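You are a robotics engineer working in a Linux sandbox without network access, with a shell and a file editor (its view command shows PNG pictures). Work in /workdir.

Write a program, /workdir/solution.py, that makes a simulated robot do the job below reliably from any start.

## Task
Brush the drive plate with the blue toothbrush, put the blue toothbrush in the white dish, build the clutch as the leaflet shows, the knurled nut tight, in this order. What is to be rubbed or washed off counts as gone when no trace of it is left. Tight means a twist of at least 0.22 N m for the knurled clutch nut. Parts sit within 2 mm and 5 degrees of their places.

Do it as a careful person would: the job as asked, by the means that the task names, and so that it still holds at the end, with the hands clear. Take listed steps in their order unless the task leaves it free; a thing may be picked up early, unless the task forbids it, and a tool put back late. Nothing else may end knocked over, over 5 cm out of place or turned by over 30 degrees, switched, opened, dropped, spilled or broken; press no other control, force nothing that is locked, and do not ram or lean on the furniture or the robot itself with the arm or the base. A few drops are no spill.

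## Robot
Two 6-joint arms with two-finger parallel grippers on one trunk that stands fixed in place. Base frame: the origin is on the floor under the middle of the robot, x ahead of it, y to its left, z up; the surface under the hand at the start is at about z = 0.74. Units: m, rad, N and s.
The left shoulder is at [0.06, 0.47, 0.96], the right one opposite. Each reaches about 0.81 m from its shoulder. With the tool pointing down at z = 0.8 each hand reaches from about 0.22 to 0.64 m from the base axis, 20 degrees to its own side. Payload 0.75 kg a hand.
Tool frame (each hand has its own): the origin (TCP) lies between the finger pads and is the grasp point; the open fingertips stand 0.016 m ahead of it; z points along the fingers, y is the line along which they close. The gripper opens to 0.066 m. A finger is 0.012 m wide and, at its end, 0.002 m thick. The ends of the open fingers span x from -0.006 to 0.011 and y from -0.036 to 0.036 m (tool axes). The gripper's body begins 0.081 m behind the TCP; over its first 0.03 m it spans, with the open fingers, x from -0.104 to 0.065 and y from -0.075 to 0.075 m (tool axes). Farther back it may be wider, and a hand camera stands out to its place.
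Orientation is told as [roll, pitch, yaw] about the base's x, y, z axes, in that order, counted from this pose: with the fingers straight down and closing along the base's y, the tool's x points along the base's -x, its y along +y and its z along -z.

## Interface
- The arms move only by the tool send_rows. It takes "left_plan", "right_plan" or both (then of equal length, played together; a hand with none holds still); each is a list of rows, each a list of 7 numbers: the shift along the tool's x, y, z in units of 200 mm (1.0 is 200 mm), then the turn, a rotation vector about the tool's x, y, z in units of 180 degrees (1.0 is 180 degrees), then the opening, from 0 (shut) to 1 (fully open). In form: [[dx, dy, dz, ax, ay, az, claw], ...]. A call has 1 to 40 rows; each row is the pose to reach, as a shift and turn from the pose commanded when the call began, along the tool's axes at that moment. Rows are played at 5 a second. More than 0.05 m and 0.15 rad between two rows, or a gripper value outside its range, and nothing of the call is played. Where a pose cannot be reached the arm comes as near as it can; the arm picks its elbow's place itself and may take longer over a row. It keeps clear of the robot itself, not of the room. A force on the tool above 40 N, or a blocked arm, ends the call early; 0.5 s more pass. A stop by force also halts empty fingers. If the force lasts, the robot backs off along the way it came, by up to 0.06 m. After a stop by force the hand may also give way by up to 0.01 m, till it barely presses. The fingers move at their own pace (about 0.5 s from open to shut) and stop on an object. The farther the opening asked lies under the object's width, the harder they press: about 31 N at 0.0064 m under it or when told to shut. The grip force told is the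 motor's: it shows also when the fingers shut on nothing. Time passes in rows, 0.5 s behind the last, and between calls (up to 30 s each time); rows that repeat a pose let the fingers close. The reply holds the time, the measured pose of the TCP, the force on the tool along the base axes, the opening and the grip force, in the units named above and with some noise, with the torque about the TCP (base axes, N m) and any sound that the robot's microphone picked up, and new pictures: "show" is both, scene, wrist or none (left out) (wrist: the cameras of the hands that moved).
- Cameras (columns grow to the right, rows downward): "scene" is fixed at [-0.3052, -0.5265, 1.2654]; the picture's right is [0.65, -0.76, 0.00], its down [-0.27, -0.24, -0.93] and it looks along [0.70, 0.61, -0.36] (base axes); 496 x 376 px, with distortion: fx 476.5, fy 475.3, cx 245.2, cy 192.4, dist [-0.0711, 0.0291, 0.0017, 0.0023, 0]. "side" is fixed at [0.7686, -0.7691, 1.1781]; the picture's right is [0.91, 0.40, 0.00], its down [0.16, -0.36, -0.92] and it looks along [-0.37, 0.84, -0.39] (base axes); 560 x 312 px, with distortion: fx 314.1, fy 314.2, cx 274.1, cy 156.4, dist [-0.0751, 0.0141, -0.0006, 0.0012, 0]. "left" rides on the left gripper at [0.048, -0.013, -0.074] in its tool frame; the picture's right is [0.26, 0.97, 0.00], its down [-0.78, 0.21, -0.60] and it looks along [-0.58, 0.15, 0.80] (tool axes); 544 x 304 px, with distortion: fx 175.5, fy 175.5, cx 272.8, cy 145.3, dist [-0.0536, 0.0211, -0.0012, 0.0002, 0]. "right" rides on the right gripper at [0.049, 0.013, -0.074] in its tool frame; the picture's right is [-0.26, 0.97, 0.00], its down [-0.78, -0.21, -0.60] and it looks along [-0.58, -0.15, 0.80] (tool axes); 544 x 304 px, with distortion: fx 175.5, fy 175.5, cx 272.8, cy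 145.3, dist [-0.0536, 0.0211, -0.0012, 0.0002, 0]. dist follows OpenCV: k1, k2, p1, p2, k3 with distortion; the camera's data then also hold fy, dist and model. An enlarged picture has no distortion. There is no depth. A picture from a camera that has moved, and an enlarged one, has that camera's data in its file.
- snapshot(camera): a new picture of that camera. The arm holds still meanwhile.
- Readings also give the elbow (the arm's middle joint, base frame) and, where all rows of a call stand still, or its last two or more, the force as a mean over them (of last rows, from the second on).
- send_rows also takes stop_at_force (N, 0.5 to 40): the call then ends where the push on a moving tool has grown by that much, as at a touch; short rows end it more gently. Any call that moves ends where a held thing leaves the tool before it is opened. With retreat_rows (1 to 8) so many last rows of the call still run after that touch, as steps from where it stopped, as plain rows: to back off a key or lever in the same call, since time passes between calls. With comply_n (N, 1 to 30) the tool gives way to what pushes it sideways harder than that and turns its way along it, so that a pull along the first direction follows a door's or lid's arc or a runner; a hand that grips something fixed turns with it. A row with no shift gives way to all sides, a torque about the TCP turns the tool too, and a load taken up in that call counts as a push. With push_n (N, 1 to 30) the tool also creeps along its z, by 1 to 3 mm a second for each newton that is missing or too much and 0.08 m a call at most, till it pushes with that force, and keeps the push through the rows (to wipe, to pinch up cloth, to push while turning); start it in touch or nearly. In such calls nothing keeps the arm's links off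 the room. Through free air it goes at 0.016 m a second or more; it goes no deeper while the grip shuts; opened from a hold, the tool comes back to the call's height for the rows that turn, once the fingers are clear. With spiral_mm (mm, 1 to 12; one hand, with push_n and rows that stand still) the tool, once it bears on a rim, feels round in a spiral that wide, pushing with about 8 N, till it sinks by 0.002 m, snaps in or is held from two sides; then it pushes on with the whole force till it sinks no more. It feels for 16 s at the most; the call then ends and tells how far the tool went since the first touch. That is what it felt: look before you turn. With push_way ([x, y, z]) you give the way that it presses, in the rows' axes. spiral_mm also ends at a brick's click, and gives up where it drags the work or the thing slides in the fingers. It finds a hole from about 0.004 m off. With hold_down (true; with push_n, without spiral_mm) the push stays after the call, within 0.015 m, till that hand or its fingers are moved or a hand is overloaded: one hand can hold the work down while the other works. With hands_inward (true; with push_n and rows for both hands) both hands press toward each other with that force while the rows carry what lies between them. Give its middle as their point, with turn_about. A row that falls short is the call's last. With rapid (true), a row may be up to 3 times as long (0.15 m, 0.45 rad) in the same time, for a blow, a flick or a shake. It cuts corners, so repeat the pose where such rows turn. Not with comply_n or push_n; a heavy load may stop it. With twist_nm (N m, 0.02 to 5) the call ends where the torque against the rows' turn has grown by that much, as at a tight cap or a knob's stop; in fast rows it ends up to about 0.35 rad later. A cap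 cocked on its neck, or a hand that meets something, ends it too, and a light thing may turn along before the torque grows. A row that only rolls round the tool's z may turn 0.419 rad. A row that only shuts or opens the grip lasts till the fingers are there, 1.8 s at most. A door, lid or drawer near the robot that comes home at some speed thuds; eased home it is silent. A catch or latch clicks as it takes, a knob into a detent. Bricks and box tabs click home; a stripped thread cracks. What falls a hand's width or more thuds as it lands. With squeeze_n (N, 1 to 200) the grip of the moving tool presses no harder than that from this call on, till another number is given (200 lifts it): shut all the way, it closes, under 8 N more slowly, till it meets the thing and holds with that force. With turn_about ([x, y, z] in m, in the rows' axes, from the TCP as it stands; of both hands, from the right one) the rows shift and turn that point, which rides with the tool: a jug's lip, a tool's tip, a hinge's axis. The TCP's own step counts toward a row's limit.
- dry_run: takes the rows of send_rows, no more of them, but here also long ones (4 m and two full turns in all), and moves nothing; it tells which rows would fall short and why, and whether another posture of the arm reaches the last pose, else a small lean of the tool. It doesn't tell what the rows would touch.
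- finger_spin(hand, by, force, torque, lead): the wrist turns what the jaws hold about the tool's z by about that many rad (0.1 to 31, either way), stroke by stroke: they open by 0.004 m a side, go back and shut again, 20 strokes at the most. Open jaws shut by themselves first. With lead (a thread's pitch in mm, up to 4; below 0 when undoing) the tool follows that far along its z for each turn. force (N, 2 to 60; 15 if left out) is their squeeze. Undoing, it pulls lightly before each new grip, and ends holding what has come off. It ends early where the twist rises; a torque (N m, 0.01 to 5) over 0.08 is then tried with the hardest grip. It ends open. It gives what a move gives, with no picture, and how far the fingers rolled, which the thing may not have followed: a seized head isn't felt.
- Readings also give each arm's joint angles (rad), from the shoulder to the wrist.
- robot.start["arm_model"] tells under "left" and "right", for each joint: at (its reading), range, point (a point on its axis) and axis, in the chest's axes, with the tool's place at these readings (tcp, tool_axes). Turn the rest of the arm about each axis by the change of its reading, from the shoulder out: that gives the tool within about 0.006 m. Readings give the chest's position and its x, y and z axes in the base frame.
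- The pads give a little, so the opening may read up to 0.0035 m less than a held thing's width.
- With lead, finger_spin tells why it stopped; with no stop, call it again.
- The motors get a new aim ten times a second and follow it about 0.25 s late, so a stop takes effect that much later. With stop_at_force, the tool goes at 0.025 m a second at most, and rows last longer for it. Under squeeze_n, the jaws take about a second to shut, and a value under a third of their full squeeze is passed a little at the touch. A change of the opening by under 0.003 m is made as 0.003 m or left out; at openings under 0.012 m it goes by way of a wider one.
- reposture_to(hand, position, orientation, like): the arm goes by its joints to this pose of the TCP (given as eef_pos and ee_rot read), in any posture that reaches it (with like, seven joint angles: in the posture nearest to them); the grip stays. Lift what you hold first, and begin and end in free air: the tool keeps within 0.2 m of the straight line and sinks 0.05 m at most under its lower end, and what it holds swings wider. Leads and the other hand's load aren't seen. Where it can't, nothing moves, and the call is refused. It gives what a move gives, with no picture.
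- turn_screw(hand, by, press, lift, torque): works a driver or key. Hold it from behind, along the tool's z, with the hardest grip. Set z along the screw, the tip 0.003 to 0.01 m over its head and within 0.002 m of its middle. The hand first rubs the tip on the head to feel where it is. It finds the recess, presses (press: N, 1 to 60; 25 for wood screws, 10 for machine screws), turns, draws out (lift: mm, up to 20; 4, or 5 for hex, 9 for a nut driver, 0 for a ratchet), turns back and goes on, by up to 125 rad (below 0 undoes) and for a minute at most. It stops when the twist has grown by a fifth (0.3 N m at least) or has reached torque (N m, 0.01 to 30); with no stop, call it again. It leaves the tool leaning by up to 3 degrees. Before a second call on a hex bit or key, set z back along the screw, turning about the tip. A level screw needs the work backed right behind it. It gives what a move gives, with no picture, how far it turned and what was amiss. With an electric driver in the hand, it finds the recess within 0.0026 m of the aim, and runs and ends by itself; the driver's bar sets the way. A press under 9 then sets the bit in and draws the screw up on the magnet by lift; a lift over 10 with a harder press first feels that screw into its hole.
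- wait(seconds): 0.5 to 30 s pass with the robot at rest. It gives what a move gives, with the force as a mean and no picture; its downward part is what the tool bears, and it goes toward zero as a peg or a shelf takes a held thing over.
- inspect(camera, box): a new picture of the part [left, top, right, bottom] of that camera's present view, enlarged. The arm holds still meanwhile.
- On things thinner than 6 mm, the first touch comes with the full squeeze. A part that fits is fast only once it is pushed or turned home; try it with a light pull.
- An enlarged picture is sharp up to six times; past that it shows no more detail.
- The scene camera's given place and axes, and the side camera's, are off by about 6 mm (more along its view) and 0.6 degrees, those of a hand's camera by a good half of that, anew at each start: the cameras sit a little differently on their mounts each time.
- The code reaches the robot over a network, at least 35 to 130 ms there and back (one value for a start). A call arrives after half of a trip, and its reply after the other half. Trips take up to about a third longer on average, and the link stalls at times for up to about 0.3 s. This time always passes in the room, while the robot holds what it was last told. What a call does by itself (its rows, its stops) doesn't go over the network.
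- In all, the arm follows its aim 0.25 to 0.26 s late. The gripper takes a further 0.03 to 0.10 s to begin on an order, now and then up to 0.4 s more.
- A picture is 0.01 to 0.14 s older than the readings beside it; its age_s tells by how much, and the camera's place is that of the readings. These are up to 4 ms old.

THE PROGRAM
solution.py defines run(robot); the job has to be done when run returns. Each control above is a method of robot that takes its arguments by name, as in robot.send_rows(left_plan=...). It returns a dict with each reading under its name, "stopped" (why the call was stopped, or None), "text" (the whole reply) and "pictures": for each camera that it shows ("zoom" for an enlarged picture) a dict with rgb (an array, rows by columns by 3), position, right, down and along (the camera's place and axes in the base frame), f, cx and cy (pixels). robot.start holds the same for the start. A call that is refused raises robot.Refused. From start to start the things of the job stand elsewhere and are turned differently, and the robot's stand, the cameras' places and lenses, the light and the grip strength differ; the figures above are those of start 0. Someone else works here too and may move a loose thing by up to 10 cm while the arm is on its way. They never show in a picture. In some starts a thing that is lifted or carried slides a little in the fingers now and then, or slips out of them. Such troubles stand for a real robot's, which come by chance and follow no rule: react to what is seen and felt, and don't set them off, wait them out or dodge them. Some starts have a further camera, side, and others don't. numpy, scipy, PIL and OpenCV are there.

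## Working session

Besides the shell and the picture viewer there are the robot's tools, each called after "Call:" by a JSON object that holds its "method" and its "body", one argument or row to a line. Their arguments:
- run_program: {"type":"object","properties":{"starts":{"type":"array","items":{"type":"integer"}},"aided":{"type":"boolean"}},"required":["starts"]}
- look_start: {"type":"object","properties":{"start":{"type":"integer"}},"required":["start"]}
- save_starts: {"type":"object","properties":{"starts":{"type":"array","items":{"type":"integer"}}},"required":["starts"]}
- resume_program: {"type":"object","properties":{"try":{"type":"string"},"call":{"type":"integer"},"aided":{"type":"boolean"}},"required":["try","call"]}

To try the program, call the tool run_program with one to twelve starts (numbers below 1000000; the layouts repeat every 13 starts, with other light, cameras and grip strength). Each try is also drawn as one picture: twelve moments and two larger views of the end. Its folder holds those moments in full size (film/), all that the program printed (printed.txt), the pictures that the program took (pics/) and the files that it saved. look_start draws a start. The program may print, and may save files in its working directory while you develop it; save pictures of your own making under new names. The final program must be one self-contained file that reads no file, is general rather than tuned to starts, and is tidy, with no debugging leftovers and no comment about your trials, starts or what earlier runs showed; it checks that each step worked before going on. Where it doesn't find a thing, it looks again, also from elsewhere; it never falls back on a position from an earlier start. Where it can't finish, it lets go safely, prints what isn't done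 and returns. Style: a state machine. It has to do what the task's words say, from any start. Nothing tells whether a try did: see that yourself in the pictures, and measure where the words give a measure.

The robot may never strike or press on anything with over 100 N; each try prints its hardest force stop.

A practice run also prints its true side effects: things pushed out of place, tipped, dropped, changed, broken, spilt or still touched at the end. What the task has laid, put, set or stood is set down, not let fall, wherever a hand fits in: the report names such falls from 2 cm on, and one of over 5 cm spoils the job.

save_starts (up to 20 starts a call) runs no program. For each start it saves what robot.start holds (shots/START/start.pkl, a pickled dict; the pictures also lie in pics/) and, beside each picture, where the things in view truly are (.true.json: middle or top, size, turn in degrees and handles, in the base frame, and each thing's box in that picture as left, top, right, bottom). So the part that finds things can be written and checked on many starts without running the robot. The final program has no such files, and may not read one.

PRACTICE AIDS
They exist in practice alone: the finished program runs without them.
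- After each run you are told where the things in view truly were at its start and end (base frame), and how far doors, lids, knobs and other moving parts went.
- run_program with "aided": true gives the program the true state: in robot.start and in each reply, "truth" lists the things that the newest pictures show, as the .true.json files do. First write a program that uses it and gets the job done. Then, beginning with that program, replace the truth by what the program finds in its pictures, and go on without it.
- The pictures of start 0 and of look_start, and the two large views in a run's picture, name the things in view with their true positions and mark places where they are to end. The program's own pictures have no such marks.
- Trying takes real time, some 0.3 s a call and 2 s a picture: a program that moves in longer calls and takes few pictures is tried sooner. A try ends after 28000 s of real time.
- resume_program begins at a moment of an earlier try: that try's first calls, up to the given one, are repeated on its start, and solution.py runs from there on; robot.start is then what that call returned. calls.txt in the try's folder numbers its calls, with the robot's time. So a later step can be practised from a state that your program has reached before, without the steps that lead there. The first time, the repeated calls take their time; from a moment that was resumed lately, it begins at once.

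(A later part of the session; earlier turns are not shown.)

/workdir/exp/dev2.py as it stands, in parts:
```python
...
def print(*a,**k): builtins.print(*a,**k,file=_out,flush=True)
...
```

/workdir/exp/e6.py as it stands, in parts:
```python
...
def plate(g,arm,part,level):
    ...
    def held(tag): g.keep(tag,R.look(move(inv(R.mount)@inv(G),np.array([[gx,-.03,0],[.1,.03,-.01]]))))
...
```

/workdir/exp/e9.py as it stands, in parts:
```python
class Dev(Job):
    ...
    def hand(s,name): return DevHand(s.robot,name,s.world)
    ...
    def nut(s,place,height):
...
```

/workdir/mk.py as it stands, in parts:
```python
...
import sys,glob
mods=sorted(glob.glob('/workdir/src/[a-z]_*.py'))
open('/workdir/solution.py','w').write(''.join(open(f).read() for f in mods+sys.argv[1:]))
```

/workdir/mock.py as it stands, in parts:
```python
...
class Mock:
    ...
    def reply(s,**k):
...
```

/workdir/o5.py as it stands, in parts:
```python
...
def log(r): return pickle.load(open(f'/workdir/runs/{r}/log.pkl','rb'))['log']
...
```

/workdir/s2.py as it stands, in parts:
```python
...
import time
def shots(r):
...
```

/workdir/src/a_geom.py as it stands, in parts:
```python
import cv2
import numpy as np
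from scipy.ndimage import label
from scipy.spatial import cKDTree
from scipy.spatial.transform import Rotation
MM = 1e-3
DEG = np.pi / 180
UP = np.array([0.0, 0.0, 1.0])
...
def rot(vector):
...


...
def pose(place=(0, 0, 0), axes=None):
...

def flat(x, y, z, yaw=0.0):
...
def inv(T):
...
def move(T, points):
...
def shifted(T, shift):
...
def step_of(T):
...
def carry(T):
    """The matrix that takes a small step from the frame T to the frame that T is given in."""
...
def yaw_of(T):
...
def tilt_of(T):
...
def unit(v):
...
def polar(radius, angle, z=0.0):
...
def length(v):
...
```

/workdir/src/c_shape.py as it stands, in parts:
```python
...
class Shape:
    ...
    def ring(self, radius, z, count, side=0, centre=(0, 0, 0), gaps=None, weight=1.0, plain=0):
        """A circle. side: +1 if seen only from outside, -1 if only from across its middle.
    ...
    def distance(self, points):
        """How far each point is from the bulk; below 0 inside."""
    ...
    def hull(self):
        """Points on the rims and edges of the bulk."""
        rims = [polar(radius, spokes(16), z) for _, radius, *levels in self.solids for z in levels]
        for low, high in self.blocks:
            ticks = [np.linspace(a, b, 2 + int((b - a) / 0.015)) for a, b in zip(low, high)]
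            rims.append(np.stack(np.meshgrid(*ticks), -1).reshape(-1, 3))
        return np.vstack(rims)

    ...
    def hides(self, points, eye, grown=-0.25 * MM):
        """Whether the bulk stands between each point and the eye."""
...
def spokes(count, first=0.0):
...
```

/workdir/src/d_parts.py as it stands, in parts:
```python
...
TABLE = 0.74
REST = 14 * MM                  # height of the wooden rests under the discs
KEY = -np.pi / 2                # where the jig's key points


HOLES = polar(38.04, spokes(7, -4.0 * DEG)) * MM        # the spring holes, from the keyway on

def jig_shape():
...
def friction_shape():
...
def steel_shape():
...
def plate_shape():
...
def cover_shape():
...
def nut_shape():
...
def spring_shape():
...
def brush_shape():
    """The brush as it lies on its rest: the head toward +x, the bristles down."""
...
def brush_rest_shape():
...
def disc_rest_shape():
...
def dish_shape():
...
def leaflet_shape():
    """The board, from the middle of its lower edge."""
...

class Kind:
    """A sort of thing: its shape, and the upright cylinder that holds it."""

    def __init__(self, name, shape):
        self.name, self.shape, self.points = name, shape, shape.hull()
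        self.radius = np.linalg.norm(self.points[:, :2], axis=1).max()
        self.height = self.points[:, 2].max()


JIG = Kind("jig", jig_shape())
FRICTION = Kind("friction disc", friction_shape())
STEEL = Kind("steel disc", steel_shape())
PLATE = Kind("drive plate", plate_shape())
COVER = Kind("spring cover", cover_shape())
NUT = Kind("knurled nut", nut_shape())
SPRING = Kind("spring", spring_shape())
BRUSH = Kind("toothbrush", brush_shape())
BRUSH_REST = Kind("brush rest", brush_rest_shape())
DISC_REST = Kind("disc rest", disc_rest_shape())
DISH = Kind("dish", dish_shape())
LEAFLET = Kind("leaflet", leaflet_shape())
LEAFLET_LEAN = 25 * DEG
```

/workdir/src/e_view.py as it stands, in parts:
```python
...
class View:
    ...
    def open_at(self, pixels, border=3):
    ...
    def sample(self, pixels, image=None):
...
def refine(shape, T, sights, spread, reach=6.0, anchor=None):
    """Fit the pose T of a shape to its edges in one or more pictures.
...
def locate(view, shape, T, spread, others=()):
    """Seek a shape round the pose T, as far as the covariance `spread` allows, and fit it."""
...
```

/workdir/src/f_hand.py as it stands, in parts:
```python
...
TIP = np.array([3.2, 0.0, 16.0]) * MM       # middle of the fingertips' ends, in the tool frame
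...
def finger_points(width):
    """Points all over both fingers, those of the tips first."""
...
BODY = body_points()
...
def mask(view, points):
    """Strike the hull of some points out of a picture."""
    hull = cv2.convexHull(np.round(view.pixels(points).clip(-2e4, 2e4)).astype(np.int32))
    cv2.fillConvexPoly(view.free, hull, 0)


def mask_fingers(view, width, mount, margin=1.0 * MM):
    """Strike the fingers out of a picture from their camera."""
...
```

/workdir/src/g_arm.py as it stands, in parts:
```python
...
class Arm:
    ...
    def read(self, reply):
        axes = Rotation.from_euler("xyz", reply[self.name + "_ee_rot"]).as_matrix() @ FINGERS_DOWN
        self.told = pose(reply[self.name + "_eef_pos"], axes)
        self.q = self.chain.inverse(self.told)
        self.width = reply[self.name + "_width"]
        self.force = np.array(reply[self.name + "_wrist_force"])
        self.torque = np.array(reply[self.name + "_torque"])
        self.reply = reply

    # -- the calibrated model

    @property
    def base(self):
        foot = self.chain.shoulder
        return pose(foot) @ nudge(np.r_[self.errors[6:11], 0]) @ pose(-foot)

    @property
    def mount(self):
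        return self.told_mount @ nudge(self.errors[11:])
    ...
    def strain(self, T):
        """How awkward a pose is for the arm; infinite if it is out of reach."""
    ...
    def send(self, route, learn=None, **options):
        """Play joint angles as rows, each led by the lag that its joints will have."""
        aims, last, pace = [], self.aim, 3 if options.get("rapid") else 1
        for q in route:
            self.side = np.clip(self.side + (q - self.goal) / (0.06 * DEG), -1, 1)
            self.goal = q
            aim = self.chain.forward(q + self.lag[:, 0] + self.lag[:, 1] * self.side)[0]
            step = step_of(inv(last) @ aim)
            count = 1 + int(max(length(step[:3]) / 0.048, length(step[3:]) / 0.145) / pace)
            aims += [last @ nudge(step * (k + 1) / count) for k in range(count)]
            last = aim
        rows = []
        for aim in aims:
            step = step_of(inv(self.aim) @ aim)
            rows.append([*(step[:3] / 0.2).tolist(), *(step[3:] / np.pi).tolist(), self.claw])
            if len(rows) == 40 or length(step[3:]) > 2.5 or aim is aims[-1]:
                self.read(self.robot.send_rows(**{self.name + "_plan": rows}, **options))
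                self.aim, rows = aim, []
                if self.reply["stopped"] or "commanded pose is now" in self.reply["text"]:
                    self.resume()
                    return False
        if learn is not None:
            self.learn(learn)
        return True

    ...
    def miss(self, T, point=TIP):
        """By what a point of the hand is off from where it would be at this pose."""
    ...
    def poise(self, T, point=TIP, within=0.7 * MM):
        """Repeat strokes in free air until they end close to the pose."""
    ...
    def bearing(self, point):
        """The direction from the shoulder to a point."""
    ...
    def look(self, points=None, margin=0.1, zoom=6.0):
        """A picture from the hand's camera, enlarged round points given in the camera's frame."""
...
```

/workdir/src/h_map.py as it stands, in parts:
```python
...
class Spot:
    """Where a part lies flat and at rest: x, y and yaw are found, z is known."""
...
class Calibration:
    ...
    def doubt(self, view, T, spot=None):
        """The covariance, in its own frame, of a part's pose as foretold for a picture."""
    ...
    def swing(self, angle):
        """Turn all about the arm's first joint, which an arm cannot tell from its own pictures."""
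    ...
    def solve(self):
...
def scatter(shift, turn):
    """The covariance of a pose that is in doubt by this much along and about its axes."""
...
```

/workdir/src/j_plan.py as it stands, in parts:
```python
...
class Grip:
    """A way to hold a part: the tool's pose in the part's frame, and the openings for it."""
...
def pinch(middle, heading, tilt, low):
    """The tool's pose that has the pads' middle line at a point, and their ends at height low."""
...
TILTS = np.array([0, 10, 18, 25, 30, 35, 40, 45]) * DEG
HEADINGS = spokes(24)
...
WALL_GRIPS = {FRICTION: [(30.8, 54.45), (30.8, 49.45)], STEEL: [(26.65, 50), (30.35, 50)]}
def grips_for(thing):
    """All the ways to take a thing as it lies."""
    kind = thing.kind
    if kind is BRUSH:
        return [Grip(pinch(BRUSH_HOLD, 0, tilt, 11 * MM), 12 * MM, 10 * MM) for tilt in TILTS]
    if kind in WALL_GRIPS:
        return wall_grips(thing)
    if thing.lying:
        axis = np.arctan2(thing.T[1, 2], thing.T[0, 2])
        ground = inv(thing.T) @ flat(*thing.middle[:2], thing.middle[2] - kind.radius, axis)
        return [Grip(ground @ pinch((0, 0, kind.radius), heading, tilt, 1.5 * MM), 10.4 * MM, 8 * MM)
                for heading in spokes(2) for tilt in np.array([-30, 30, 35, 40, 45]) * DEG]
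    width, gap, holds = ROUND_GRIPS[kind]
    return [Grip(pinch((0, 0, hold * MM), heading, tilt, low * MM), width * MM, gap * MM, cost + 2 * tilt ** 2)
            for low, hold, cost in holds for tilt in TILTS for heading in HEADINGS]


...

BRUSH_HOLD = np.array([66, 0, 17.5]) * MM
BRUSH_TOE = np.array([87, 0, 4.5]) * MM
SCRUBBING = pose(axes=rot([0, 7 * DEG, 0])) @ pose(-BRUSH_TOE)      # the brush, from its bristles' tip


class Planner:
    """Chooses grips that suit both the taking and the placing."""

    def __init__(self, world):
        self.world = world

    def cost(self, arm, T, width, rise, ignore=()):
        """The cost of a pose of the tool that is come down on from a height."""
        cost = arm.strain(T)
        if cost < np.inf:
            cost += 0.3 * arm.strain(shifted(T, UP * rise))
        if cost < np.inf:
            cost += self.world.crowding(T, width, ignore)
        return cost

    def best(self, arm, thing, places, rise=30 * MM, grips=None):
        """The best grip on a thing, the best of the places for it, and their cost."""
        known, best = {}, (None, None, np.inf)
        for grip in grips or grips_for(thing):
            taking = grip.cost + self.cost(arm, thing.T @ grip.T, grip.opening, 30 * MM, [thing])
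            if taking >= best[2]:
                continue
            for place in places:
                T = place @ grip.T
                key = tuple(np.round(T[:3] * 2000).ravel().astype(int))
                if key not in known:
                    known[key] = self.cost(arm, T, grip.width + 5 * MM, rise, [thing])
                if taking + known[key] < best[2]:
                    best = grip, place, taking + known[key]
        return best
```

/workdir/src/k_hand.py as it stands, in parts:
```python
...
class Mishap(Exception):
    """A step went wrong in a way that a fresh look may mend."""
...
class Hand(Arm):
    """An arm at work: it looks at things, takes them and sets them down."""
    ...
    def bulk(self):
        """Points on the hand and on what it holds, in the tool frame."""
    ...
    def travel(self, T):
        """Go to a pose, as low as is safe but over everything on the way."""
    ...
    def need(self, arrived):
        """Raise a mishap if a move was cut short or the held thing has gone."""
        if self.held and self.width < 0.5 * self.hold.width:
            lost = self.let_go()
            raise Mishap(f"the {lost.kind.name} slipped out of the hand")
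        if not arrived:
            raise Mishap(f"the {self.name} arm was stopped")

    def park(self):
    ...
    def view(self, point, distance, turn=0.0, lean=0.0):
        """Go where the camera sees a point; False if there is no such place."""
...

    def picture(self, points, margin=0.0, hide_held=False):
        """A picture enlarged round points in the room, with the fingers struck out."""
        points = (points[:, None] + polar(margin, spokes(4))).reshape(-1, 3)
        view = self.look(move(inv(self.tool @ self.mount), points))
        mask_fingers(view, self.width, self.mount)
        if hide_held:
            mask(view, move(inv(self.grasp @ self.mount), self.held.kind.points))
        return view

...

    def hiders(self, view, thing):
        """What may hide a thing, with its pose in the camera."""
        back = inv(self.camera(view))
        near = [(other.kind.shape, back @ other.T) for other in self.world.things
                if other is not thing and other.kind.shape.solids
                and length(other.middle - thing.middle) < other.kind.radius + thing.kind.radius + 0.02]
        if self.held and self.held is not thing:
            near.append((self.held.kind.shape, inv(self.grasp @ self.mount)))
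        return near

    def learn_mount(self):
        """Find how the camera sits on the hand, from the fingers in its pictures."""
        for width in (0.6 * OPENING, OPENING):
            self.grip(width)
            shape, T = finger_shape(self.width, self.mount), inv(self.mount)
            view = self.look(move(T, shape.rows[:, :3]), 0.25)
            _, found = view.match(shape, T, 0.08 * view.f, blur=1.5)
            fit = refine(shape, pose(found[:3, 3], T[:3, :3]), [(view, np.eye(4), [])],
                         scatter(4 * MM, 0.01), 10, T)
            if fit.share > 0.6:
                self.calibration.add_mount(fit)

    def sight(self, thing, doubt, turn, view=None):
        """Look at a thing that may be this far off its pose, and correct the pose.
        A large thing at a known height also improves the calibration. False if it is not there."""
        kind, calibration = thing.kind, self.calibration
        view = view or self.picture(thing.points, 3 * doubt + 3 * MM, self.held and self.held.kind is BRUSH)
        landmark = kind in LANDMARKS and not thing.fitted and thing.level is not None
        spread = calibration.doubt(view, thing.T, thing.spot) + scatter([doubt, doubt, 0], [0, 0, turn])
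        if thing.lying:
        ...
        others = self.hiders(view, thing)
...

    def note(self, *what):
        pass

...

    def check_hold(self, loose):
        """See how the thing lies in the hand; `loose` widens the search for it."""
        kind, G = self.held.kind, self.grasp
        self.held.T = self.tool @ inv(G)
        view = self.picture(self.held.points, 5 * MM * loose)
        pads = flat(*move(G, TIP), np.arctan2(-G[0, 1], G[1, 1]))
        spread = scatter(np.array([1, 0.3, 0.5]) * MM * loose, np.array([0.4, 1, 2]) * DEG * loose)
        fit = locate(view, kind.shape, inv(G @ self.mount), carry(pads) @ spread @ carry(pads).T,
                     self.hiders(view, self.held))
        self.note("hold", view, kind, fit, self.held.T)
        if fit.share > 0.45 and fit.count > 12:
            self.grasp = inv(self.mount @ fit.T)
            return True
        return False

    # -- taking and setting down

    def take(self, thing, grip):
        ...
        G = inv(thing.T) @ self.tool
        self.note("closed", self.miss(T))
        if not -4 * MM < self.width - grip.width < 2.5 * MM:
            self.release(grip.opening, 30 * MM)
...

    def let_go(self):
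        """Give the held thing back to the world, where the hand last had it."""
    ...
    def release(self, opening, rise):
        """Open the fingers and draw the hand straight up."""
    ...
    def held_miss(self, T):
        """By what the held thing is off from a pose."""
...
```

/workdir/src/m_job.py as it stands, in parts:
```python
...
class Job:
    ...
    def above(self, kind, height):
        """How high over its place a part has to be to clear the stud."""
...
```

```bash
cd /workdir && mkdir -p bak && cp -r src bak/src_ctx7 && python3 - <<'E'
import re
def sub(path,old,new,count=1):
    s=open(path).read(); assert s.count(old)>=1,(path,old); open(path,'w').write(s.replace(old,new,count))
sub('src/a_geom.py','''import cv2
import numpy as np
from scipy.ndimage import label
''','''"""Brush the drive plate, put the toothbrush in its dish and build the clutch.

The hands' cameras find the things by fitting their known shapes to the pictures, and the same
fits correct the arms' readings. The right hand brushes and the left hand builds. The class Job,
at the end of this file, is the state machine.
"""

from itertools import product

import cv2
import numpy as np
''')
sub('src/c_shape.py','''        """Points on the rims and edges of the bulk."""
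        rims = [polar(radius, spokes(16), z) for _, radius, *levels in self.solids for z in levels]
''','''        """Points on the rims and edges of the bulk, and on its axis."""
        rims = [np.vstack([polar(radius, spokes(16), z), UP * z])
                for _, radius, *levels in self.solids for z in levels]
''')
sub('src/d_parts.py','''KEY = -np.pi / 2                # where the jig's key points


HOLES''','''KEY = -np.pi / 2                # where the jig's key points
FACE = 6.15 * MM                # height of the drive plate's face
HOLES''')
s=open('src/d_parts.py').read(); s=s[:s.index('class Kind:')]+'''class Kind:
    """A sort of thing: its shape, how many the job has, and the upright cylinder that holds it."""

    def __init__(self, name, shape, count=1):
        self.name, self.shape, self.count, self.points = name, shape, count, shape.hull()
        self.radius = np.linalg.norm(self.points[:, :2], axis=1).max()
        self.height = self.points[:, 2].max()


JIG = Kind("jig", jig_shape())
FRICTION = Kind("friction disc", friction_shape(), 2)
STEEL = Kind("steel disc", steel_shape())
PLATE = Kind("drive plate", plate_shape())
COVER = Kind("spring cover", cover_shape())
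NUT = Kind("knurled nut", nut_shape())
SPRING = Kind("spring", spring_shape(), 7)
BRUSH = Kind("toothbrush", brush_shape())
BRUSH_REST = Kind("brush rest", brush_rest_shape())
DISC_REST = Kind("disc rest", disc_rest_shape(), 3)
DISH = Kind("dish", dish_shape())
LEAFLET = Kind("leaflet", leaflet_shape())
DISCS = (FRICTION, STEEL)
LANDMARKS = (JIG, PLATE, FRICTION, STEEL, COVER)        # large and sharp enough to calibrate on
'''
open('src/d_parts.py','w').write(s)
sub('src/f_hand.py','''    """Strike the hull of some points out of a picture."""
    hull = cv2.convexHull(np.round(view.pixels(points).clip(-2e4, 2e4)).astype(np.int32))
''','''    """Strike the hull of some points out of a picture."""
    hull = cv2.convexHull(np.round(view.pixels(points[points[:, 2] > 4 * MM])).astype(np.int32))
''')
sub('src/g_arm.py','''                if self.reply["stopped"] or "commanded pose is now" in self.reply["text"]:
''','''                if self.reply["stopped"] or self.says("commanded pose is now") or self.says("out of reach"):
''')
sub('src/g_arm.py','''    # -- the calibrated model
''','''    def says(self, words):
        return words in self.reply["text"]

    # -- the calibrated model
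''')
E
cat > src/i_chart.py <<'E'


# ----------------------------------------------------------------------------- what lies where

class Thing:
    """Something on the table, where it was last seen."""

    def __init__(self, kind, T, level=TABLE):
        self.kind, self.T = kind, T
        self.level = level          # the height that it lies flat on, if that is known
        self.spot = None            # its place in the calibration, for as long as it stays put
        self.rest = None            # what it lies on, if not on the table
        self.known = False          # it has been seen from close by
        self.fitted = False

    @property
    def middle(self):
        return move(self.T, UP * self.kind.height / 2)

    @property
    def points(self):
        return move(self.T, self.kind.points)

    @property
    def lying(self):
        return tilt_of(self.T) > 45 * DEG

    def spread(self, doubt, turn):
        """The covariance, in its own frame, of its pose if it may be this far off along the table."""
        rise, tilt = (0, 0) if self.level is not None else (max(doubt / 2, 2 * MM), max(10 * doubt, 2 * DEG))
        back = carry(pose(axes=self.T[:3, :3].T))
        return back @ scatter([doubt, doubt, rise], [tilt, tilt, turn]) @ back.T

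    def postures(self, bearing):
        """The poses that cannot be told apart from afar, the usual one first."""
        if self.kind is BRUSH and not self.known:
            return [self.T, self.T @ flat(0, 0, 0, np.pi)]
        if self.kind is SPRING and not self.known:
            on_side = pose((-SPRING.height / 2, 0, SPRING.radius), rot([0, np.pi / 2, 0]))
            return [self.T] + [flat(*self.T[:3, 3], bearing + yaw) @ on_side
                               for yaw in np.arange(100, 270, 20) * DEG]
        return [self.T]


class World:
    """The things that are known, and the room that they leave."""

    CARRY = 45 * MM             # nothing travels lower than this over the table

    def __init__(self):
        self.things = []
        self.ground = np.zeros((0, 2))      # points where things were found, so that there is table

    def all(self, kind):
        return [thing for thing in self.things if thing.kind is kind]

    def one(self, kind):
        return self.all(kind)[0]

    def add(self, thing):
        if thing.rest:
            self.things = [other for other in self.things
                           if other.kind is not thing.rest.kind or length(other.middle - thing.rest.middle) > 0.04]
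            self.things.append(thing.rest)
        self.things.append(thing)

    def vacancy(self, kind, place):
        """How believable it is, from 0 to 1, that one more such thing lies at a place."""
        belief = 1.0
        for thing in self.things:
            if thing.kind is LEAFLET:
                belief *= (place - thing.T[:2, 3]) @ unit(thing.T[:2, 0]) < 0
            elif thing.kind is kind:
                belief *= length(place - thing.middle[:2]) > kind.radius + 8 * MM
            elif thing.kind is not DISC_REST and within(thing.points, place):
                belief = min(belief, 0.5)
        return belief

    def clearance(self, points, ignore=()):
        """How far the nearest of the points is from the table or from any thing."""
        least = points[:, 2].min() - TABLE
        for thing in self.things:
            offset = points - thing.middle
            near = points[np.sum(offset ** 2, 1) < (thing.kind.radius + thing.kind.height + 0.03) ** 2]
            if len(near) and thing not in ignore:
                least = min(least, thing.kind.shape.distance(move(inv(thing.T), near)).min())
        return least

    def lift(self, points):
        """How much higher the points have to be to pass over everything."""
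        lift = max(0.0, TABLE + self.CARRY - points[:, 2].min())
        while lift < 0.2 and self.clearance(points + UP * lift) < 16 * MM:
            lift += 8 * MM
        return lift

    def crowding(self, T, width, ignore=()):
        """How tight a pose is for the hand; infinite if it does not fit."""
        fingers = self.clearance(move(T, finger_points(width)) + UP * 4 * MM, ignore)
        room = self.clearance(move(T, BODY)) if fingers > 0 else 0.0
        if room < 6 * MM:
            return np.inf
        return 2 * max(0, 1 - fingers / (4 * MM)) ** 2 + 2 * max(0, 1 - room / (20 * MM)) ** 2

    def free_spots(self, thing, shoulders):
        """Places with room for a thing, the best for arms with these shoulders first."""
        taken = np.vstack([other.points[:, :2] for other in self.things if other is not thing])
        outline = outline_of(self.ground)
        spots = np.mgrid[0.2:0.8:0.01, -0.6:0.7:0.01].reshape(2, -1).T
        spots = spots[[cv2.pointPolygonTest(outline, tuple(spot.tolist()), False) > 0 for spot in spots]]
        room = cKDTree(taken).query(spots)[0] - thing.kind.radius
        far = np.max([np.linalg.norm(spots - shoulder[:2], axis=1) for shoulder in shoulders], 0)
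        cost = 4 * (1 - room / 0.035).clip(0) ** 2 + ((far - 0.5) / 0.1).clip(0) ** 2
        chosen = []
        for index in np.argsort(cost):
            if room[index] > 4 * MM and all(length(spots[index] - spot[:2]) > 0.025 for spot in chosen):
                chosen.append(np.r_[spots[index], TABLE])
            if len(chosen) == 6:
                break
        return chosen


def outline_of(points):
    return cv2.convexHull(points[:, :2].astype(np.float32))


def within(points, place):
    """Whether a place lies within the outline of some points, seen from above."""
    return cv2.pointPolygonTest(outline_of(points), tuple(place[:2].tolist()), False) > 0
E
git mv 2>/dev/null; mv src/i_chart.py /tmp/world.py; cp bak/src_ctx7/i_chart.py /tmp/chart.py; rm src/i_world.py; cp /tmp/world.py src/i_a_world.py
python3 - <<'E'
s=open('/tmp/chart.py').read()
s=s.replace('1.5 * self.rim(40, 9) - self.rim(66))','1.5 * self.rim(40, 9))')
s=s.replace('if kind in (FRICTION, STEEL):','if kind in DISCS:')
s=s.replace('''        for view, camera in shots:
            points = move(inv(camera), ground)
''','''        for hand, view in shots:
            points = move(inv(hand.camera(view)), ground)
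''').replace('''            share = seen * (0.3''','''            if not seen.any():
                continue
            share = seen * (0.3''').replace("total, weight = 0.0, 0.0","total, weight = np.zeros(ground.shape), np.zeros(ground.shape[:2])")
s=s[:s.index('    def candidates(')]+'''    def candidates(self, kind):
        """The likely places of such things, as (likeness, place, yaw)."""
        yaws = {BRUSH: np.arange(-90, 90, 4), DISH: np.arange(-90, 90, 6), LEAFLET: np.arange(-24, 25, 2)}
        yaws = np.array(yaws.get(kind, [0])) * DEG
        maps = np.array([self.likeness(kind, yaw) for yaw in yaws])
        best, found = maps.max(0), []
        while len(found) < 24 and best.max() > 0.1:
            cell = np.unravel_index(np.argmax(best), best.shape)
            found.append((float(best[cell]), self.GRID[cell], yaws[np.argmax(maps[:, cell[0], cell[1]])]))
            best[np.linalg.norm(self.GRID - self.GRID[cell], axis=2) < kind.radius + 8 * MM] = 0
        return found

    def rest_under(self, place):
        """The wooden rest whose crossbar shows in the bore of a disc, if there is one."""
        at = (self.GRID - place) @ [1, 1j] / MM
        wood, at = self.orange[np.abs(at) < 23], at[np.abs(at) < 23]
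        yaws = np.arange(0, 180, 2) * DEG
        bars = [np.abs((at * np.exp(-1j * yaw)).real) < 10 for yaw in yaws]
        contrast = [wood[bar].mean() - wood[~bar].mean() for bar in bars]
        return Thing(DISC_REST, flat(*place, TABLE, yaws[np.argmax(contrast)])) if max(contrast) > 0.15 else None

    def things(self, kind, world):
        """The things of a kind that the chart shows and the world does not hold, the likeliest first."""
        found = [(likeness * world.vacancy(kind, place), place, yaw) for likeness, place, yaw in self.candidates(kind)]
        things = []
        for likeness, place, yaw in sorted(found, key=lambda item: -item[0]):
            if likeness > STOCK[kind][1]:
                rest = self.rest_under(place) if kind in DISCS else None
                level = TABLE + (REST if rest else 0)
                lean = pose(axes=rot([0, 25 * DEG * (kind is LEAFLET), 0]))
                things.append(Thing(kind, flat(*place, level, yaw) @ lean, level))
                things[-1].rest = rest
        return things


# What is to be found, the plainest first: the height of the chart that shows it, and its least likeness.
STOCK = {JIG: (16 * MM, 0.4), LEAFLET: (4 * MM, 0.5), DISH: (16 * MM, 0.55), BRUSH: (16 * MM, 0.3),
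         FRICTION: (16 * MM, 0.22), STEEL: (16 * MM, 0.25), COVER: (4 * MM, 0.25), PLATE: (4 * MM, 0.2),
         NUT: (16 * MM, 0.25), SPRING: (16 * MM, 0.3)}


def browning(view, T):
    """How much browner than the table each sixteenth of the drive plate's face is; nan where hidden."""
    angles = spokes(128, FIRST_SECTOR + np.pi / 128)[:, None]

    def tint(points):
        pixels = view.pixels(move(T, points))
        colour = view.sample(pixels, view.rgb).astype(float)
        hidden = PLATE.shape.hides(points.reshape(-1, 3) + UP * 3 * MM, inv(T)[:3, 3], 2 * MM)
        in_hole = np.linalg.norm(points[:, :, None, :2] - HOLES[:, :2], axis=3).min(2) < 8.5 * MM
        shown = view.open_at(pixels) & (colour.max(2) < 248) & ~hidden.reshape(in_hole.shape) & ~in_hole
        return np.ma.array(np.log((colour[..., 0] + 3) / (colour[..., 2] + 3)), mask=~shown)

    face = tint(polar(np.arange(28, 54, 2) * MM, angles, FACE)).reshape(16, -1)
    table = np.ma.median(tint(polar(np.arange(68, 84, 2) * MM, angles)))
    return np.where(face.count(1) > 20, np.ma.filled(np.ma.median(face, 1) - table, np.nan), np.nan)


FIRST_SECTOR = -4 * DEG
CLEAN = 0.185               # bare steel is no browner than this
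'''
open('/workdir/src/i_b_chart.py','w').write(s)
E
ls src; cat > s3.py <<'E'
from s2 import *
NAMES={FRICTION:'friction disc',STEEL:'steel disc',PLATE:'drive plate',COVER:'spring cover',NUT:'knurled clutch nut',SPRING:'clutch spring',BRUSH:'blue toothbrush',DISH:'brush dish',JIG:'',LEAFLET:''}
class H:
    def __init__(s,c): s.c=c
    def camera(s,v): return s.c
for r in sys.argv[1:]:
    D,S=shots(r); S=[(H(c),v) for v,c in S]; print('==',r); C={h:Chart(S,h) for h in(.004,.016)}; tr=D['start']['truth']; w=World()
    for k,(h,least) in STOCK.items():
        t=time.time(); ch=C[round(h,3)]; P=[x for x in tr if x['name']==NAMES[k]]; cs=sorted([(l*w.vacancy(k,p),p,y) for l,p,y in ch.candidates(k)],key=lambda c:-c[0])
        def near(p):
            if not P: return ''
            x=min(P,key=lambda x:length(np.array(x.get('centre',x.get('top'))[:2])-p)); d=length(np.array(x.get('centre',x.get('top'))[:2])-p); return '*%d'%(d*1e3)+('/%d'%x['yaw'] if k in DISCS else '') if d<.02 else ''
        T=ch.things(k,w)[:k.count]
        print('%-14s %.1fs'%(k.name,time.time()-t),' '.join('%.2f(%d,%d%s)'%(l,p[0]*1e3,p[1]*1e3,',%d'%round(y/DEG) if y else '')+near(p) for l,p,y in cs[:k.count+2]),[t.rest and round(yaw_of(t.rest.T)/DEG-180) for t in T if k in DISCS])
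        for t in T: w.add(t)
E
sed -i 's/\[a-z\]_\*\.py/[a-z]_*.py/' mk.py; python3 s3.py 021_start0 021_start2 021_start7 021_start10
```

```text
a_geom.py
b_kin.py
c_shape.py
d_parts.py
e_view.py
f_hand.py
g_arm.py
h_map.py
i_a_world.py
i_b_chart.py
j_plan.py
k_hand.py
m_job.py
== 021_start0
jig            0.1s 0.98(526,222) 0.24(411,223) 0.20(508,111) []
leaflet        0.9s 0.73(723,264) 0.36(726,489,-2) 0.36(721,39,-2) []
dish           1.0s 0.86(520,-233,30)*4 0.25(640,-164,30) 0.24(399,-299,30) []
toothbrush     1.6s 0.78(432,-91,-2)*7 0.38(328,-88,-2) 0.31(535,-92,-2) []
friction disc  0.3s 0.65(625,384)*2/-93 0.61(499,594)*0/-87 0.10(207,679) [-92, -82]
steel disc     0.7s 0.71(606,33)*4/-97 0.35(376,12) 0.18(424,400) [-96]
spring cover   0.7s 0.65(435,396)*1 0.31(376,10) 0.16(526,100) []
drive plate    0.7s 0.60(378,9)*2 0.28(411,-482) 0.28(600,39) []
knurled nut    0.7s 0.53(384,214)*2 0.35(199,651) 0.34(178,679) []
spring         0.2s 0.87(531,369)*2 0.86(642,244)*3 0.85(586,645)*2 0.82(339,490)*3 0.80(301,541)*3 0.79(520,97)*3 0.78(589,114)*5 0.12(517,366)*11 0.10(577,634)*13 []
== 021_start2
jig            0.2s 0.85(471,169) 0.17(459,63) 0.15(369,136) []
leaflet        1.2s 0.79(681,204,8) 0.41(711,-17,8) 0.37(651,427,8) []
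dish           1.1s 0.88(495,-280)*0 0.27(633,-277) 0.27(357,-289,6) []
toothbrush     1.5s 0.77(463,-115,-6)*1 0.36(360,-103,-6) 0.31(565,-131,-10) []
friction disc  0.3s 0.67(537,345)*2/-101 0.62(555,532)*2/-97 [-110, -88]
steel disc     0.7s 0.67(543,-10)*2/-91 0.31(366,1) 0.19(241,367) [-92]
spring cover   0.7s 0.67(282,276)*1 0.23(373,3) 0.15(537,336) []
drive plate    0.7s 0.63(372,6)*3 0.27(538,-4) 0.25(447,-61) []
knurled nut    0.7s 0.74(273,126)*3 0.45(678,-491) 0.41(199,637) []
spring         0.2s 0.89(379,438)*2 0.88(357,643)*3 0.88(547,109)*3 0.87(430,357)*4 0.84(282,370)*4 0.83(312,529)*5 0.71(378,304)*2 0.11(376,424)*15 []
== 021_start7
jig            0.1s 0.84(520,127) 0.29(412,115) 0.23(502,18) []
leaflet        1.0s 0.93(711,66,-4) 0.43(727,292,-4) 0.43(696,-157,-4) []
dish           1.0s 0.86(439,-304,12)*8 0.26(304,-334,12) 0.26(574,-274,12) []
toothbrush     1.5s 0.83(439,-196,-2)*3 0.38(336,-191,-2) 0.32(543,-197,-2) []
friction disc  0.3s 0.65(580,265)*4/-92 0.54(547,502)*4/-71 [-92, -56]
steel disc     0.7s 0.69(553,-98)*5/-84 0.25(351,-38) 0.14(634,156) [-88]
spring cover   0.7s 0.64(429,324)*6 0.21(634,159) 0.17(553,505) []
drive plate    0.6s 0.63(361,-41)*9 0.28(552,-94) 0.24(573,279) []
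knurled nut    0.7s 0.75(631,154)*6 0.40(432,771) 0.39(637,772) []
spring         0.2s 0.88(678,357)*6 0.88(528,375)*5 0.85(369,442)*5 0.85(430,420)*5 0.84(658,232)*4 0.84(346,501)*5 0.82(399,459)*6 0.14(360,432)*14 0.10(664,354)*19 []
== 021_start10
jig            0.1s 0.77(475,124) 0.27(366,111) 0.22(459,12) []
leaflet        1.0s 0.75(663,115,2) 0.40(669,-107,2) 0.36(657,339,2) []
dish           0.9s 0.88(411,-287,6)*7 0.26(273,-299,6) 0.24(549,-284) []
toothbrush     1.5s 0.83(360,-187,-2)*5 0.38(256,-184,-2) 0.33(463,-190,-2) []
friction disc  0.3s 0.61(552,279)*3/-75 0.59(457,501)*1/-68 [-80, -76]
steel disc     0.6s 0.65(574,-49)*4/-111 0.24(336,-44) 0.15(313,-209) [-116]
spring cover   0.7s 0.64(309,123)*2 0.13(421,241) 0.13(556,283) []
drive plate    0.7s 0.65(340,-46)*5 0.27(571,-40) 0.21(600,127) []
knurled nut    0.7s 0.86(318,316)*1 0.41(201,630) 0.38(202,675) []
spring         0.2s 0.87(622,510)*2 0.86(574,460)*1 0.85(436,217)*3 0.84(285,462)*1 0.82(408,238)*2 0.81(268,529)*1 0.80(360,259)*2 0.21(571,447)*12 0.13(346,262)*13 []
```

```bash
cd /workdir && python3 - <<'E'
def sub(path,old,new,count=1):
    s=open(path).read(); assert s.count(old)>=1,(path,old); open(path,'w').write(s.replace(old,new,count))
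sub('src/i_b_chart.py','''            return np.sqrt(self.rim(17.5) * self.rim(6.2)) + 0.3 * self.ring(self.orange, 9, 15) - self.rim(26)
''','''            brass = self.ring(self.orange, 9, 15) - self.ring(self.orange, 23, 29)
            return np.sqrt(self.rim(17.5) * self.rim(6.2)) + 0.3 * brass - self.rim(26)
''')
# ---- planner
sub('src/j_plan.py','''        return [Grip(pinch(BRUSH_HOLD, 0, tilt, 11 * MM), 12 * MM, 10 * MM) for tilt in TILTS]
    if kind in WALL_GRIPS:''','''        return [Grip(pinch(BRUSH_HOLD, 0, tilt, 11 * MM), 12 * MM, 10 * MM) for tilt in TILTS[2:-1]]
    if kind in DISCS:''')
sub('src/j_plan.py','''        axis = np.arctan2(thing.T[1, 2], thing.T[0, 2])
        ground = inv(thing.T) @ flat(*thing.middle[:2], thing.middle[2] - kind.radius, axis)
        return [Grip(ground @ pinch((0, 0, kind.radius), heading, tilt, 1.5 * MM), 10.4 * MM, 8 * MM)
                for heading in spokes(2) for tilt in np.array([-30, 30, 35, 40, 45]) * DEG]
''','''        hold = move(thing.T, UP * 15 * MM) - UP * kind.radius
        ground = inv(thing.T) @ flat(*hold, np.arctan2(thing.T[1, 2], thing.T[0, 2]) + np.pi)
        return [Grip(ground @ pinch((0, 0, kind.radius), 0, tilt, 1.5 * MM), 10.4 * MM, 8 * MM)
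                for tilt in np.arange(35, 60, 5) * DEG]
''')
sub('src/j_plan.py','''BRUSH_HOLD = np.array([66, 0, 17.5]) * MM
BRUSH_TOE = np.array([87, 0, 4.5]) * MM
SCRUBBING = pose(axes=rot([0, 7 * DEG, 0])) @ pose(-BRUSH_TOE)      # the brush, from its bristles' tip
''','''BRUSH_HOLD = np.array([75, 0, 17.5]) * MM       # by its head, where it cannot pivot in the fingers
BRUSH_TOE = np.array([87, 0, 4.5]) * MM
SCRUBBING = pose(axes=rot([0, 12 * DEG, 0])) @ pose(-BRUSH_TOE)     # the brush, from its bristles' tip
''')
s=open('src/j_plan.py').read(); s=s[:s.index('class Planner:')]+'''class Planner:
    """Chooses grips, places and strokes that the arms can reach and that leave room for the hand."""

    def __init__(self, world):
        self.world = world
        self.failed = []            # poses of the tool at which a taking went wrong

    def cost(self, arm, T, width, rise, ignore=()):
        """The cost of a pose of the tool that is come down on from a height."""
        cost = arm.strain(T)
        if cost < np.inf:
            cost += 0.3 * arm.strain(shifted(T, UP * rise))
        if cost < np.inf:
            cost += self.world.crowding(T, width, ignore)
        return cost

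    def taking(self, arm, thing, grip):
        T = thing.T @ grip.T
        shunned = sum(length(step_of(inv(T) @ other) / [0.01, 0.01, 0.01, 0.3, 0.3, 0.3]) < 1 for other in self.failed)
        return grip.cost + 2 * shunned + self.cost(arm, T, grip.opening, 30 * MM, [thing])

    def best(self, arm, thing, places, rise=30 * MM):
        """The best grip on a thing for putting it in one of the places, that place, and their cost."""
        known, best = {}, (None, None, np.inf)
        for grip in grips_for(thing):
            taking = self.taking(arm, thing, grip)
            if taking >= best[2]:
                continue
            for place in places:
                T = place @ grip.T
                key = tuple(np.round(T[:3] * 2000).ravel().astype(int))
                if key not in known:
                    known[key] = self.cost(arm, T, grip.width + 5 * MM, rise, [thing])
                if taking + known[key] < best[2]:
                    best = grip, place, taking + known[key]
        return best

    def place_for(self, hand, places, rise):
        """The best of the places for the thing as it lies in the hand; None if none will do."""
        costs = [self.cost(hand, place @ hand.grasp, hand.width + 5 * MM, rise) for place in places]
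        return places[int(np.argmin(costs))] if min(costs, default=np.inf) < np.inf else None

    def shift(self, hand, thing, user, onward):
        """The grip and the place with which a hand best puts a part ready for its user, and their cost.
        onward(part) tells the cost of the work that is to follow."""
        best = None, None, np.inf
        for spot in self.world.free_spots(thing, [hand.chain.shoulder, user.chain.shoulder]):
            for yaws in HEADINGS[::2, None] if thing.kind is PLATE else [HEADINGS]:
                self.world.things.remove(thing)
                later = onward(Thing(thing.kind, flat(*spot, yaws[0])))
                self.world.things.append(thing)
                if later < best[2]:
                    grip, place, cost = self.best(hand, thing, [flat(*(spot + UP * MM), yaw) for yaw in yaws])
                    if later + cost < best[2]:
                        best = grip, shifted(place, -UP * MM), later + cost
        return best

    def rubbing(self, hand, plate, grasp):
        """The cost of reaching all round the plate with the brush."""
        face = flat(*move(plate.T, UP * FACE), hand.bearing(plate.middle))
        return sum(hand.strain(face @ flat(*polar(42 * MM, angle), aside) @ SCRUBBING @ grasp)
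                   for angle, aside in ((0.4, -0.8), (-0.4, 0.8), (np.pi, 0.0)))

    def stroke(self, hand, plate, angle):
        """The tool's pose in the middle of a brush stroke near an angle on the plate, and half its length.
        Strokes swing about the shoulder, whose lag then tells how hard the bristles bear."""
        points, options = np.r_[finger_points(hand.width), move(inv(hand.grasp), BRUSH.points)], []
        for radius, off, half, aside in product((38, 42, 46), (0, -9, 9, -18, 18), (20, 16, 13), range(-80, 81, 20)):
            toe = move(plate.T, polar(radius * MM, angle + off * DEG, FACE))
            home = hand.bearing(toe)
            way = polar(half * MM, home + np.pi / 2)
            T = flat(*toe, home + aside * DEG) @ SCRUBBING @ hand.grasp
            if max(length((toe + side * 0.8 * way - plate.middle)[:2]) for side in (1, -1)) < 54 * MM:
                cost = abs(radius - 40) / 8 + (off / 10) ** 2 + (20 - half) / 5 + (aside / 60) ** 2 + hand.strain(T)
                options.append((cost, T, way))
        for cost, T, way in sorted(options, key=lambda option: option[0]):
            if cost == np.inf:
                break
            swept = [shifted(T, share * way) for share in (-0.9, 0, 0.9)]
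            local = np.vstack([move(inv(plate.T) @ P, points) for P in swept])
            hub = np.where(local[:, 2] < 10 * MM, 22 * MM, 18 * MM) * (local[:, 2] < PLATE.height + 5 * MM)
            if np.all(np.linalg.norm(local[:, :2], axis=1) >= hub) and all(
                    self.world.clearance(move(P, hand.bulk()) + UP * 4 * MM, [plate]) > 6 * MM for P in swept):
                return T, length(way)
        return None, 0.0

    def turns(self, hand, nut):
        """The grip on the nut that allows the longest turns, and the yaws from and to which it turns."""
        home, options = hand.bearing(nut.middle), []
        for tilt in TILTS:
            grasp, ends = pinch((0, 0, 9 * MM), 0, tilt, 3.5 * MM), []
            for way in (5 * DEG, -5 * DEG):
                yaw = home
                while abs(yaw - home) < 2.3 and self.cost(hand, flat(*nut.T[:3, 3], yaw + way) @ grasp,
                                                          NUT_OPENING, 10 * MM, [nut]) < 4:
                    yaw += way
                ends.append(yaw)
            options.append((ends[0] - ends[1] - tilt, grasp, *ends))
        return max(options, key=lambda option: option[0])[1:]


NUT_OPENING = 46 * MM
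'''
open('src/j_plan.py','w').write(s)

# ---- hand
p='src/k_hand.py'
sub(p,'''        if self.held and self.width < 0.5 * self.hold.width:
            lost = self.let_go()
            raise Mishap(f"the {lost.kind.name} slipped out of the hand")
''','''        if self.held and (self.width < 0.5 * self.hold.width or self.says("left the tool")):
            lost = self.let_go()
            lost.T, lost.known = flat(*lost.T[:2, 3], TABLE, yaw_of(lost.T)), False
            raise Mishap(f"the {lost.kind.name} slipped out of the hand")
''')
s=open(p).read()
a=s.index('    def picture('); b=s.index('    def camera(')
s=s[:a]+'''    def picture(self, points, margin=0.0, of_held=False):
        """A picture enlarged round points in the room, with the fingers and a brush in them struck out."""
        points = (points[:, None] + polar(margin, spokes(4))).reshape(-1, 3)
        view = self.look(move(inv(self.tool @ self.mount), points))
        mask_fingers(view, self.width, self.mount)
        if self.held and self.held.kind is BRUSH and not of_held:
            mask(view, move(inv(self.grasp @ self.mount), BRUSH.points))
        return view

'''+s[b:]
a=s.index('    def hiders('); b=s.index('    def learn_mount(')
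s=s[:a]+'''    def hiders(self, view, thing):
        """What may hide a thing, with its pose in the camera."""
        back = inv(self.camera(view))
        near = [(other.kind.shape, back @ other.T) for other in self.world.things
                if other is not thing and other.kind.shape.solids
                and length(other.middle - thing.middle) < other.kind.radius + thing.kind.radius + 0.02]
        if self.held and self.held is not thing:
            near.append((self.held.kind.shape, inv(self.grasp @ self.mount)))
        return near

'''+s[b:]
a=s.index('    def sight('); b=s.index('    def note(')
s=s[:a]+'''    def seek(self, view, thing, doubt, turn):
        """Fit a thing that may be this far off its pose to a picture."""
        spread = self.calibration.doubt(view, thing.T, thing.spot) + thing.spread(doubt, turn)
        return locate(view, thing.kind.shape, inv(self.camera(view)) @ thing.T,
                      spread + scatter(2.5 * MM, DEG) * thing.landmark, self.hiders(view, thing))

    def sight(self, thing, doubt, turn, view=None):
        """Look at a thing that may be this far off its pose, and correct the pose.
        A landmark also improves the calibration. False if the thing is not there."""
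        calibration = self.calibration
        view = view or self.picture(thing.points, 3 * doubt + 3 * MM)
        fit = self.seek(view, thing, doubt, turn)
        self.note("sight", view, thing.kind, fit, thing.T)
        if fit.share < 0.5 or fit.count < 20:
            return False
        if thing.landmark:
            if thing.spot not in calibration.spots:
                thing.spot = Spot(self.camera(view) @ fit.T, thing.level)
            calibration.add(view, thing.spot, fit)
            fit = refine(thing.kind.shape, fit.T, [(view, np.eye(4), self.hiders(view, thing))],
                         calibration.doubt(view, thing.spot.T, thing.spot), 2,
                         inv(self.camera(view)) @ thing.spot.T)
        T = self.camera(view) @ fit.T
        thing.T = T if thing.lying or thing.level is None else flat(*T[:3, 3], yaw_of(T))
        return True

    def recognise(self, thing):
        """Look at a thing from close by, in whichever way it may lie; False if it is not there."""
        if not self.view(thing.middle, 0.12 + 0.8 * min(thing.kind.radius, 0.1)):
            return False
        view, thing.spot = self.picture(thing.points, 27 * MM), None
        turn = np.pi if thing.kind in LANDMARKS and not thing.known else 8 * DEG
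        postures, shares = thing.postures(self.bearing(thing.middle)), []
        for thing.T in postures if len(postures) > 1 else []:
            shares.append(self.seek(view, thing, 8 * MM, turn).share + 0.05 * (not shares))
        thing.T = postures[int(np.argmax(shares or [0]))]
        if not self.sight(thing, 8 * MM, turn, view):
            return False
        if thing.rest:
            thing.rest.T = flat(*thing.T[:2, 3], TABLE, yaw_of(thing.rest.T))
            self.sight(thing.rest, 1.5 * MM, 8 * DEG, view)
        thing.known = True
        return True

'''+s[b:]
a=s.index('    def check_hold('); b=s.index('    # -- taking and setting down')
s=s[:a]+'''    def check_hold(self, loose):
        """See how the thing lies in the hand; `loose` widens the search for it."""
        kind, G = self.held.kind, self.grasp
        self.held.T = self.tool @ inv(G)
        view = self.picture(self.held.points, 5 * MM * loose + 3 * MM, of_held=True)
        pads = carry(flat(*move(G, TIP), np.arctan2(-G[0, 1], G[1, 1])))
        spread = pads @ scatter(np.array([1, 0.3, 0.5]) * MM, np.array([0.4, 1, 2]) * DEG) @ pads.T
        fit, wide = (locate(view, kind.shape, inv(G @ self.mount), spread * scale ** 2, self.hiders(view, self.held))
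                     for scale in (loose, 6))
        self.note("hold", view, kind, fit, self.held.T, wide)
        if wide.share > max(fit.share + 0.12, 0.55):
            fit = wide
        if fit.share > 0.42 and fit.count > 12:
            self.grasp = inv(self.mount @ fit.T)

'''+s[b:]
s=s.replace('''        self.note("closed", self.miss(T))
        if not -4 * MM''','''        self.note("closed", self.miss(T))
        if not -4 * MM''')
s=s.replace('''

LANDMARKS = (JIG, PLATE, FRICTION, STEEL, COVER)
''','''
    def set_down(self, place):
        """Stand the held thing in a place and let go of it."""
        thing = self.held
        self.travel(shifted(place, UP * 20 * MM) @ self.grasp)
        self.check_hold(1.5)
        low = max(0.0, -move(self.grasp, finger_points(self.width))[:, 2].min())
        self.need(self.poise(shifted(place, UP * (low + 5 * MM)) @ self.grasp, within=1.5 * MM))
        self.need(self.stroke(shifted(place, UP * (low - 0.7 * MM)) @ self.grasp, 8 * MM))
        self.note("set", self.held_miss(place))
        self.release(self.width + 10 * MM, 40 * MM)
        thing.T, thing.level = flat(*thing.T[:2, 3], TABLE, yaw_of(thing.T)), TABLE
''')
open(p,'w').write(s)
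sub('src/i_a_world.py','''    def spread(self, doubt, turn):''','''    @property
    def landmark(self):
        return self.kind in LANDMARKS and self.level is not None and not self.fitted

    def spread(self, doubt, turn):''')
E
cat > src/l_team.py <<'E'


# ----------------------------------------------------------------------------- both hands

ROWS = (0.33, 0.5, 0.67)
SCANS = {"left": [(x, y) for y, way in ((0.56, 1), (0.27, -1), (-0.02, 1)) for x in ROWS[::way]],
         "right": [(x, y) for y, way in ((-0.33, 1), (-0.04, -1)) for x in ROWS[::way]]}
FIELD = np.array([[0.11, 0.2, 0], [0.11, -0.2, 0], [-0.11, 0.17, 0], [-0.11, -0.17, 0]])


class Team:
    """Both hands, of which one at a time is out over the table, and their search for things."""

    def __init__(self, robot):
        self.world = World()
        self.planner = Planner(self.world)
        self.left, self.right = self.hands = [Hand(robot, name, self.world) for name in ("left", "right")]
        self.out = self.right

    def use(self, hand):
        if self.out is not hand:
            self.out.park()
            self.out = hand
        return hand

    def scan(self, hand, places=None, shift=(0, 0)):
        """Pictures from high over some places, or else over the hand's whole side of the table."""
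        self.use(hand)
        points = [np.r_[np.add(place[:2], shift), TABLE] for place in (SCANS[hand.name] if places is None else places)]
        return [(hand, hand.picture(point + FIELD)) for point in points
                if hand.view(point, 0.34, -0.8 * hand.bearing(point), 0.15)]

    def take_stock(self, shots):
        """Enter what the pictures show of the things that are still missing; True if none is left."""
        charts = {height: Chart(shots, height) for height in {height for height, _ in STOCK.values()}}
        for kind, (height, _) in STOCK.items():
            missing = kind.count - len(self.world.all(kind))
            for thing in charts[height].things(kind, self.world)[:missing] if missing else []:
                self.world.add(thing)
        self.world.ground = np.vstack([thing.points[:, :2] for thing in self.world.things if thing.kind is not LEAFLET])
        return all(len(self.world.all(kind)) == kind.count for kind in STOCK)

    def search(self, kind, hand, near=None):
        """Look for a thing round a place, and then all over the table."""
        other = self.right if hand is self.left else self.left
        rounds = [] if near is None else [(hand, [near]), (hand, near + polar(0.12, spokes(4)))]
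        for scanner, places in rounds + [(hand, None), (other, None)]:
            chart = Chart(self.scan(scanner, places), STOCK[kind][0])
            for thing in chart.things(kind, self.world)[:2]:
                self.world.add(thing)
                if scanner.recognise(thing):
                    return thing
                self.world.things.remove(thing)
        raise Mishap(f"no {kind.name} is to be found")

    def loose(self, kind):
        """The things of a kind that are not on the jig; they are sought if none is known."""
        things = [thing for thing in self.world.all(kind) if not thing.fitted]
        return things or [self.search(kind, self.out)]

    def find(self, hand, thing):
        """The thing as seen from close by, or the one that is found in its stead."""
        if self.use(hand).recognise(thing):
            return thing
        self.world.things.remove(thing)
        return self.search(thing.kind, hand, thing.middle)

    def align(self, by_left, by_right):
        """Make both arms agree on a point that they have seen."""
        ways = [np.cross(UP, by_left - hand.chain.shoulder)[:2] * sign for hand, sign in zip(self.hands, (1, -1))]
        angles = np.linalg.solve(np.column_stack(ways), (by_right - by_left)[:2])
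        if np.abs(angles).max() > 8 * DEG:
            raise Mishap("the arms do not agree on where the drive plate lies")
        turn, _ = [hand.calibration.swing(angle) for hand, angle in zip(self.hands, angles)]
        for thing in self.world.things:
            thing.T = turn @ thing.T

    def shift(self, thing, user, onward):
        """Move a part to where its user can work with it."""
        plans = [(hand, *self.planner.shift(hand, thing, user, onward)) for hand in self.hands if not hand.held]
        hand, grip, place, cost = min(plans, key=lambda plan: plan[3])
        if cost == np.inf:
            raise Mishap(f"the {thing.kind.name} is out of reach")
        thing = self.find(hand, thing)
        grip, place, cost = self.planner.shift(hand, thing, user, onward)
        if cost < np.inf:
            self.take(hand, thing, grip)
            hand.set_down(place)

    def take(self, hand, thing, grip):
        self.planner.failed.append(thing.T @ grip.T)
        self.use(hand).take(thing, grip)
        self.planner.failed.pop()

    def put_down(self, hand):
        """Stand the held thing on a free part of the table."""
        spots = self.world.free_spots(hand.held, [hand.chain.shoulder])
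        for spot in spots:
            place = self.planner.place_for(hand, [flat(*(spot + UP * MM), yaw) for yaw in HEADINGS], 30 * MM)
            if place is not None:
                return self.use(hand).set_down(shifted(place, -UP * MM))
        raise Mishap(f"there is no room for the {hand.held.kind.name}")
E
```

```text
(no output)
```

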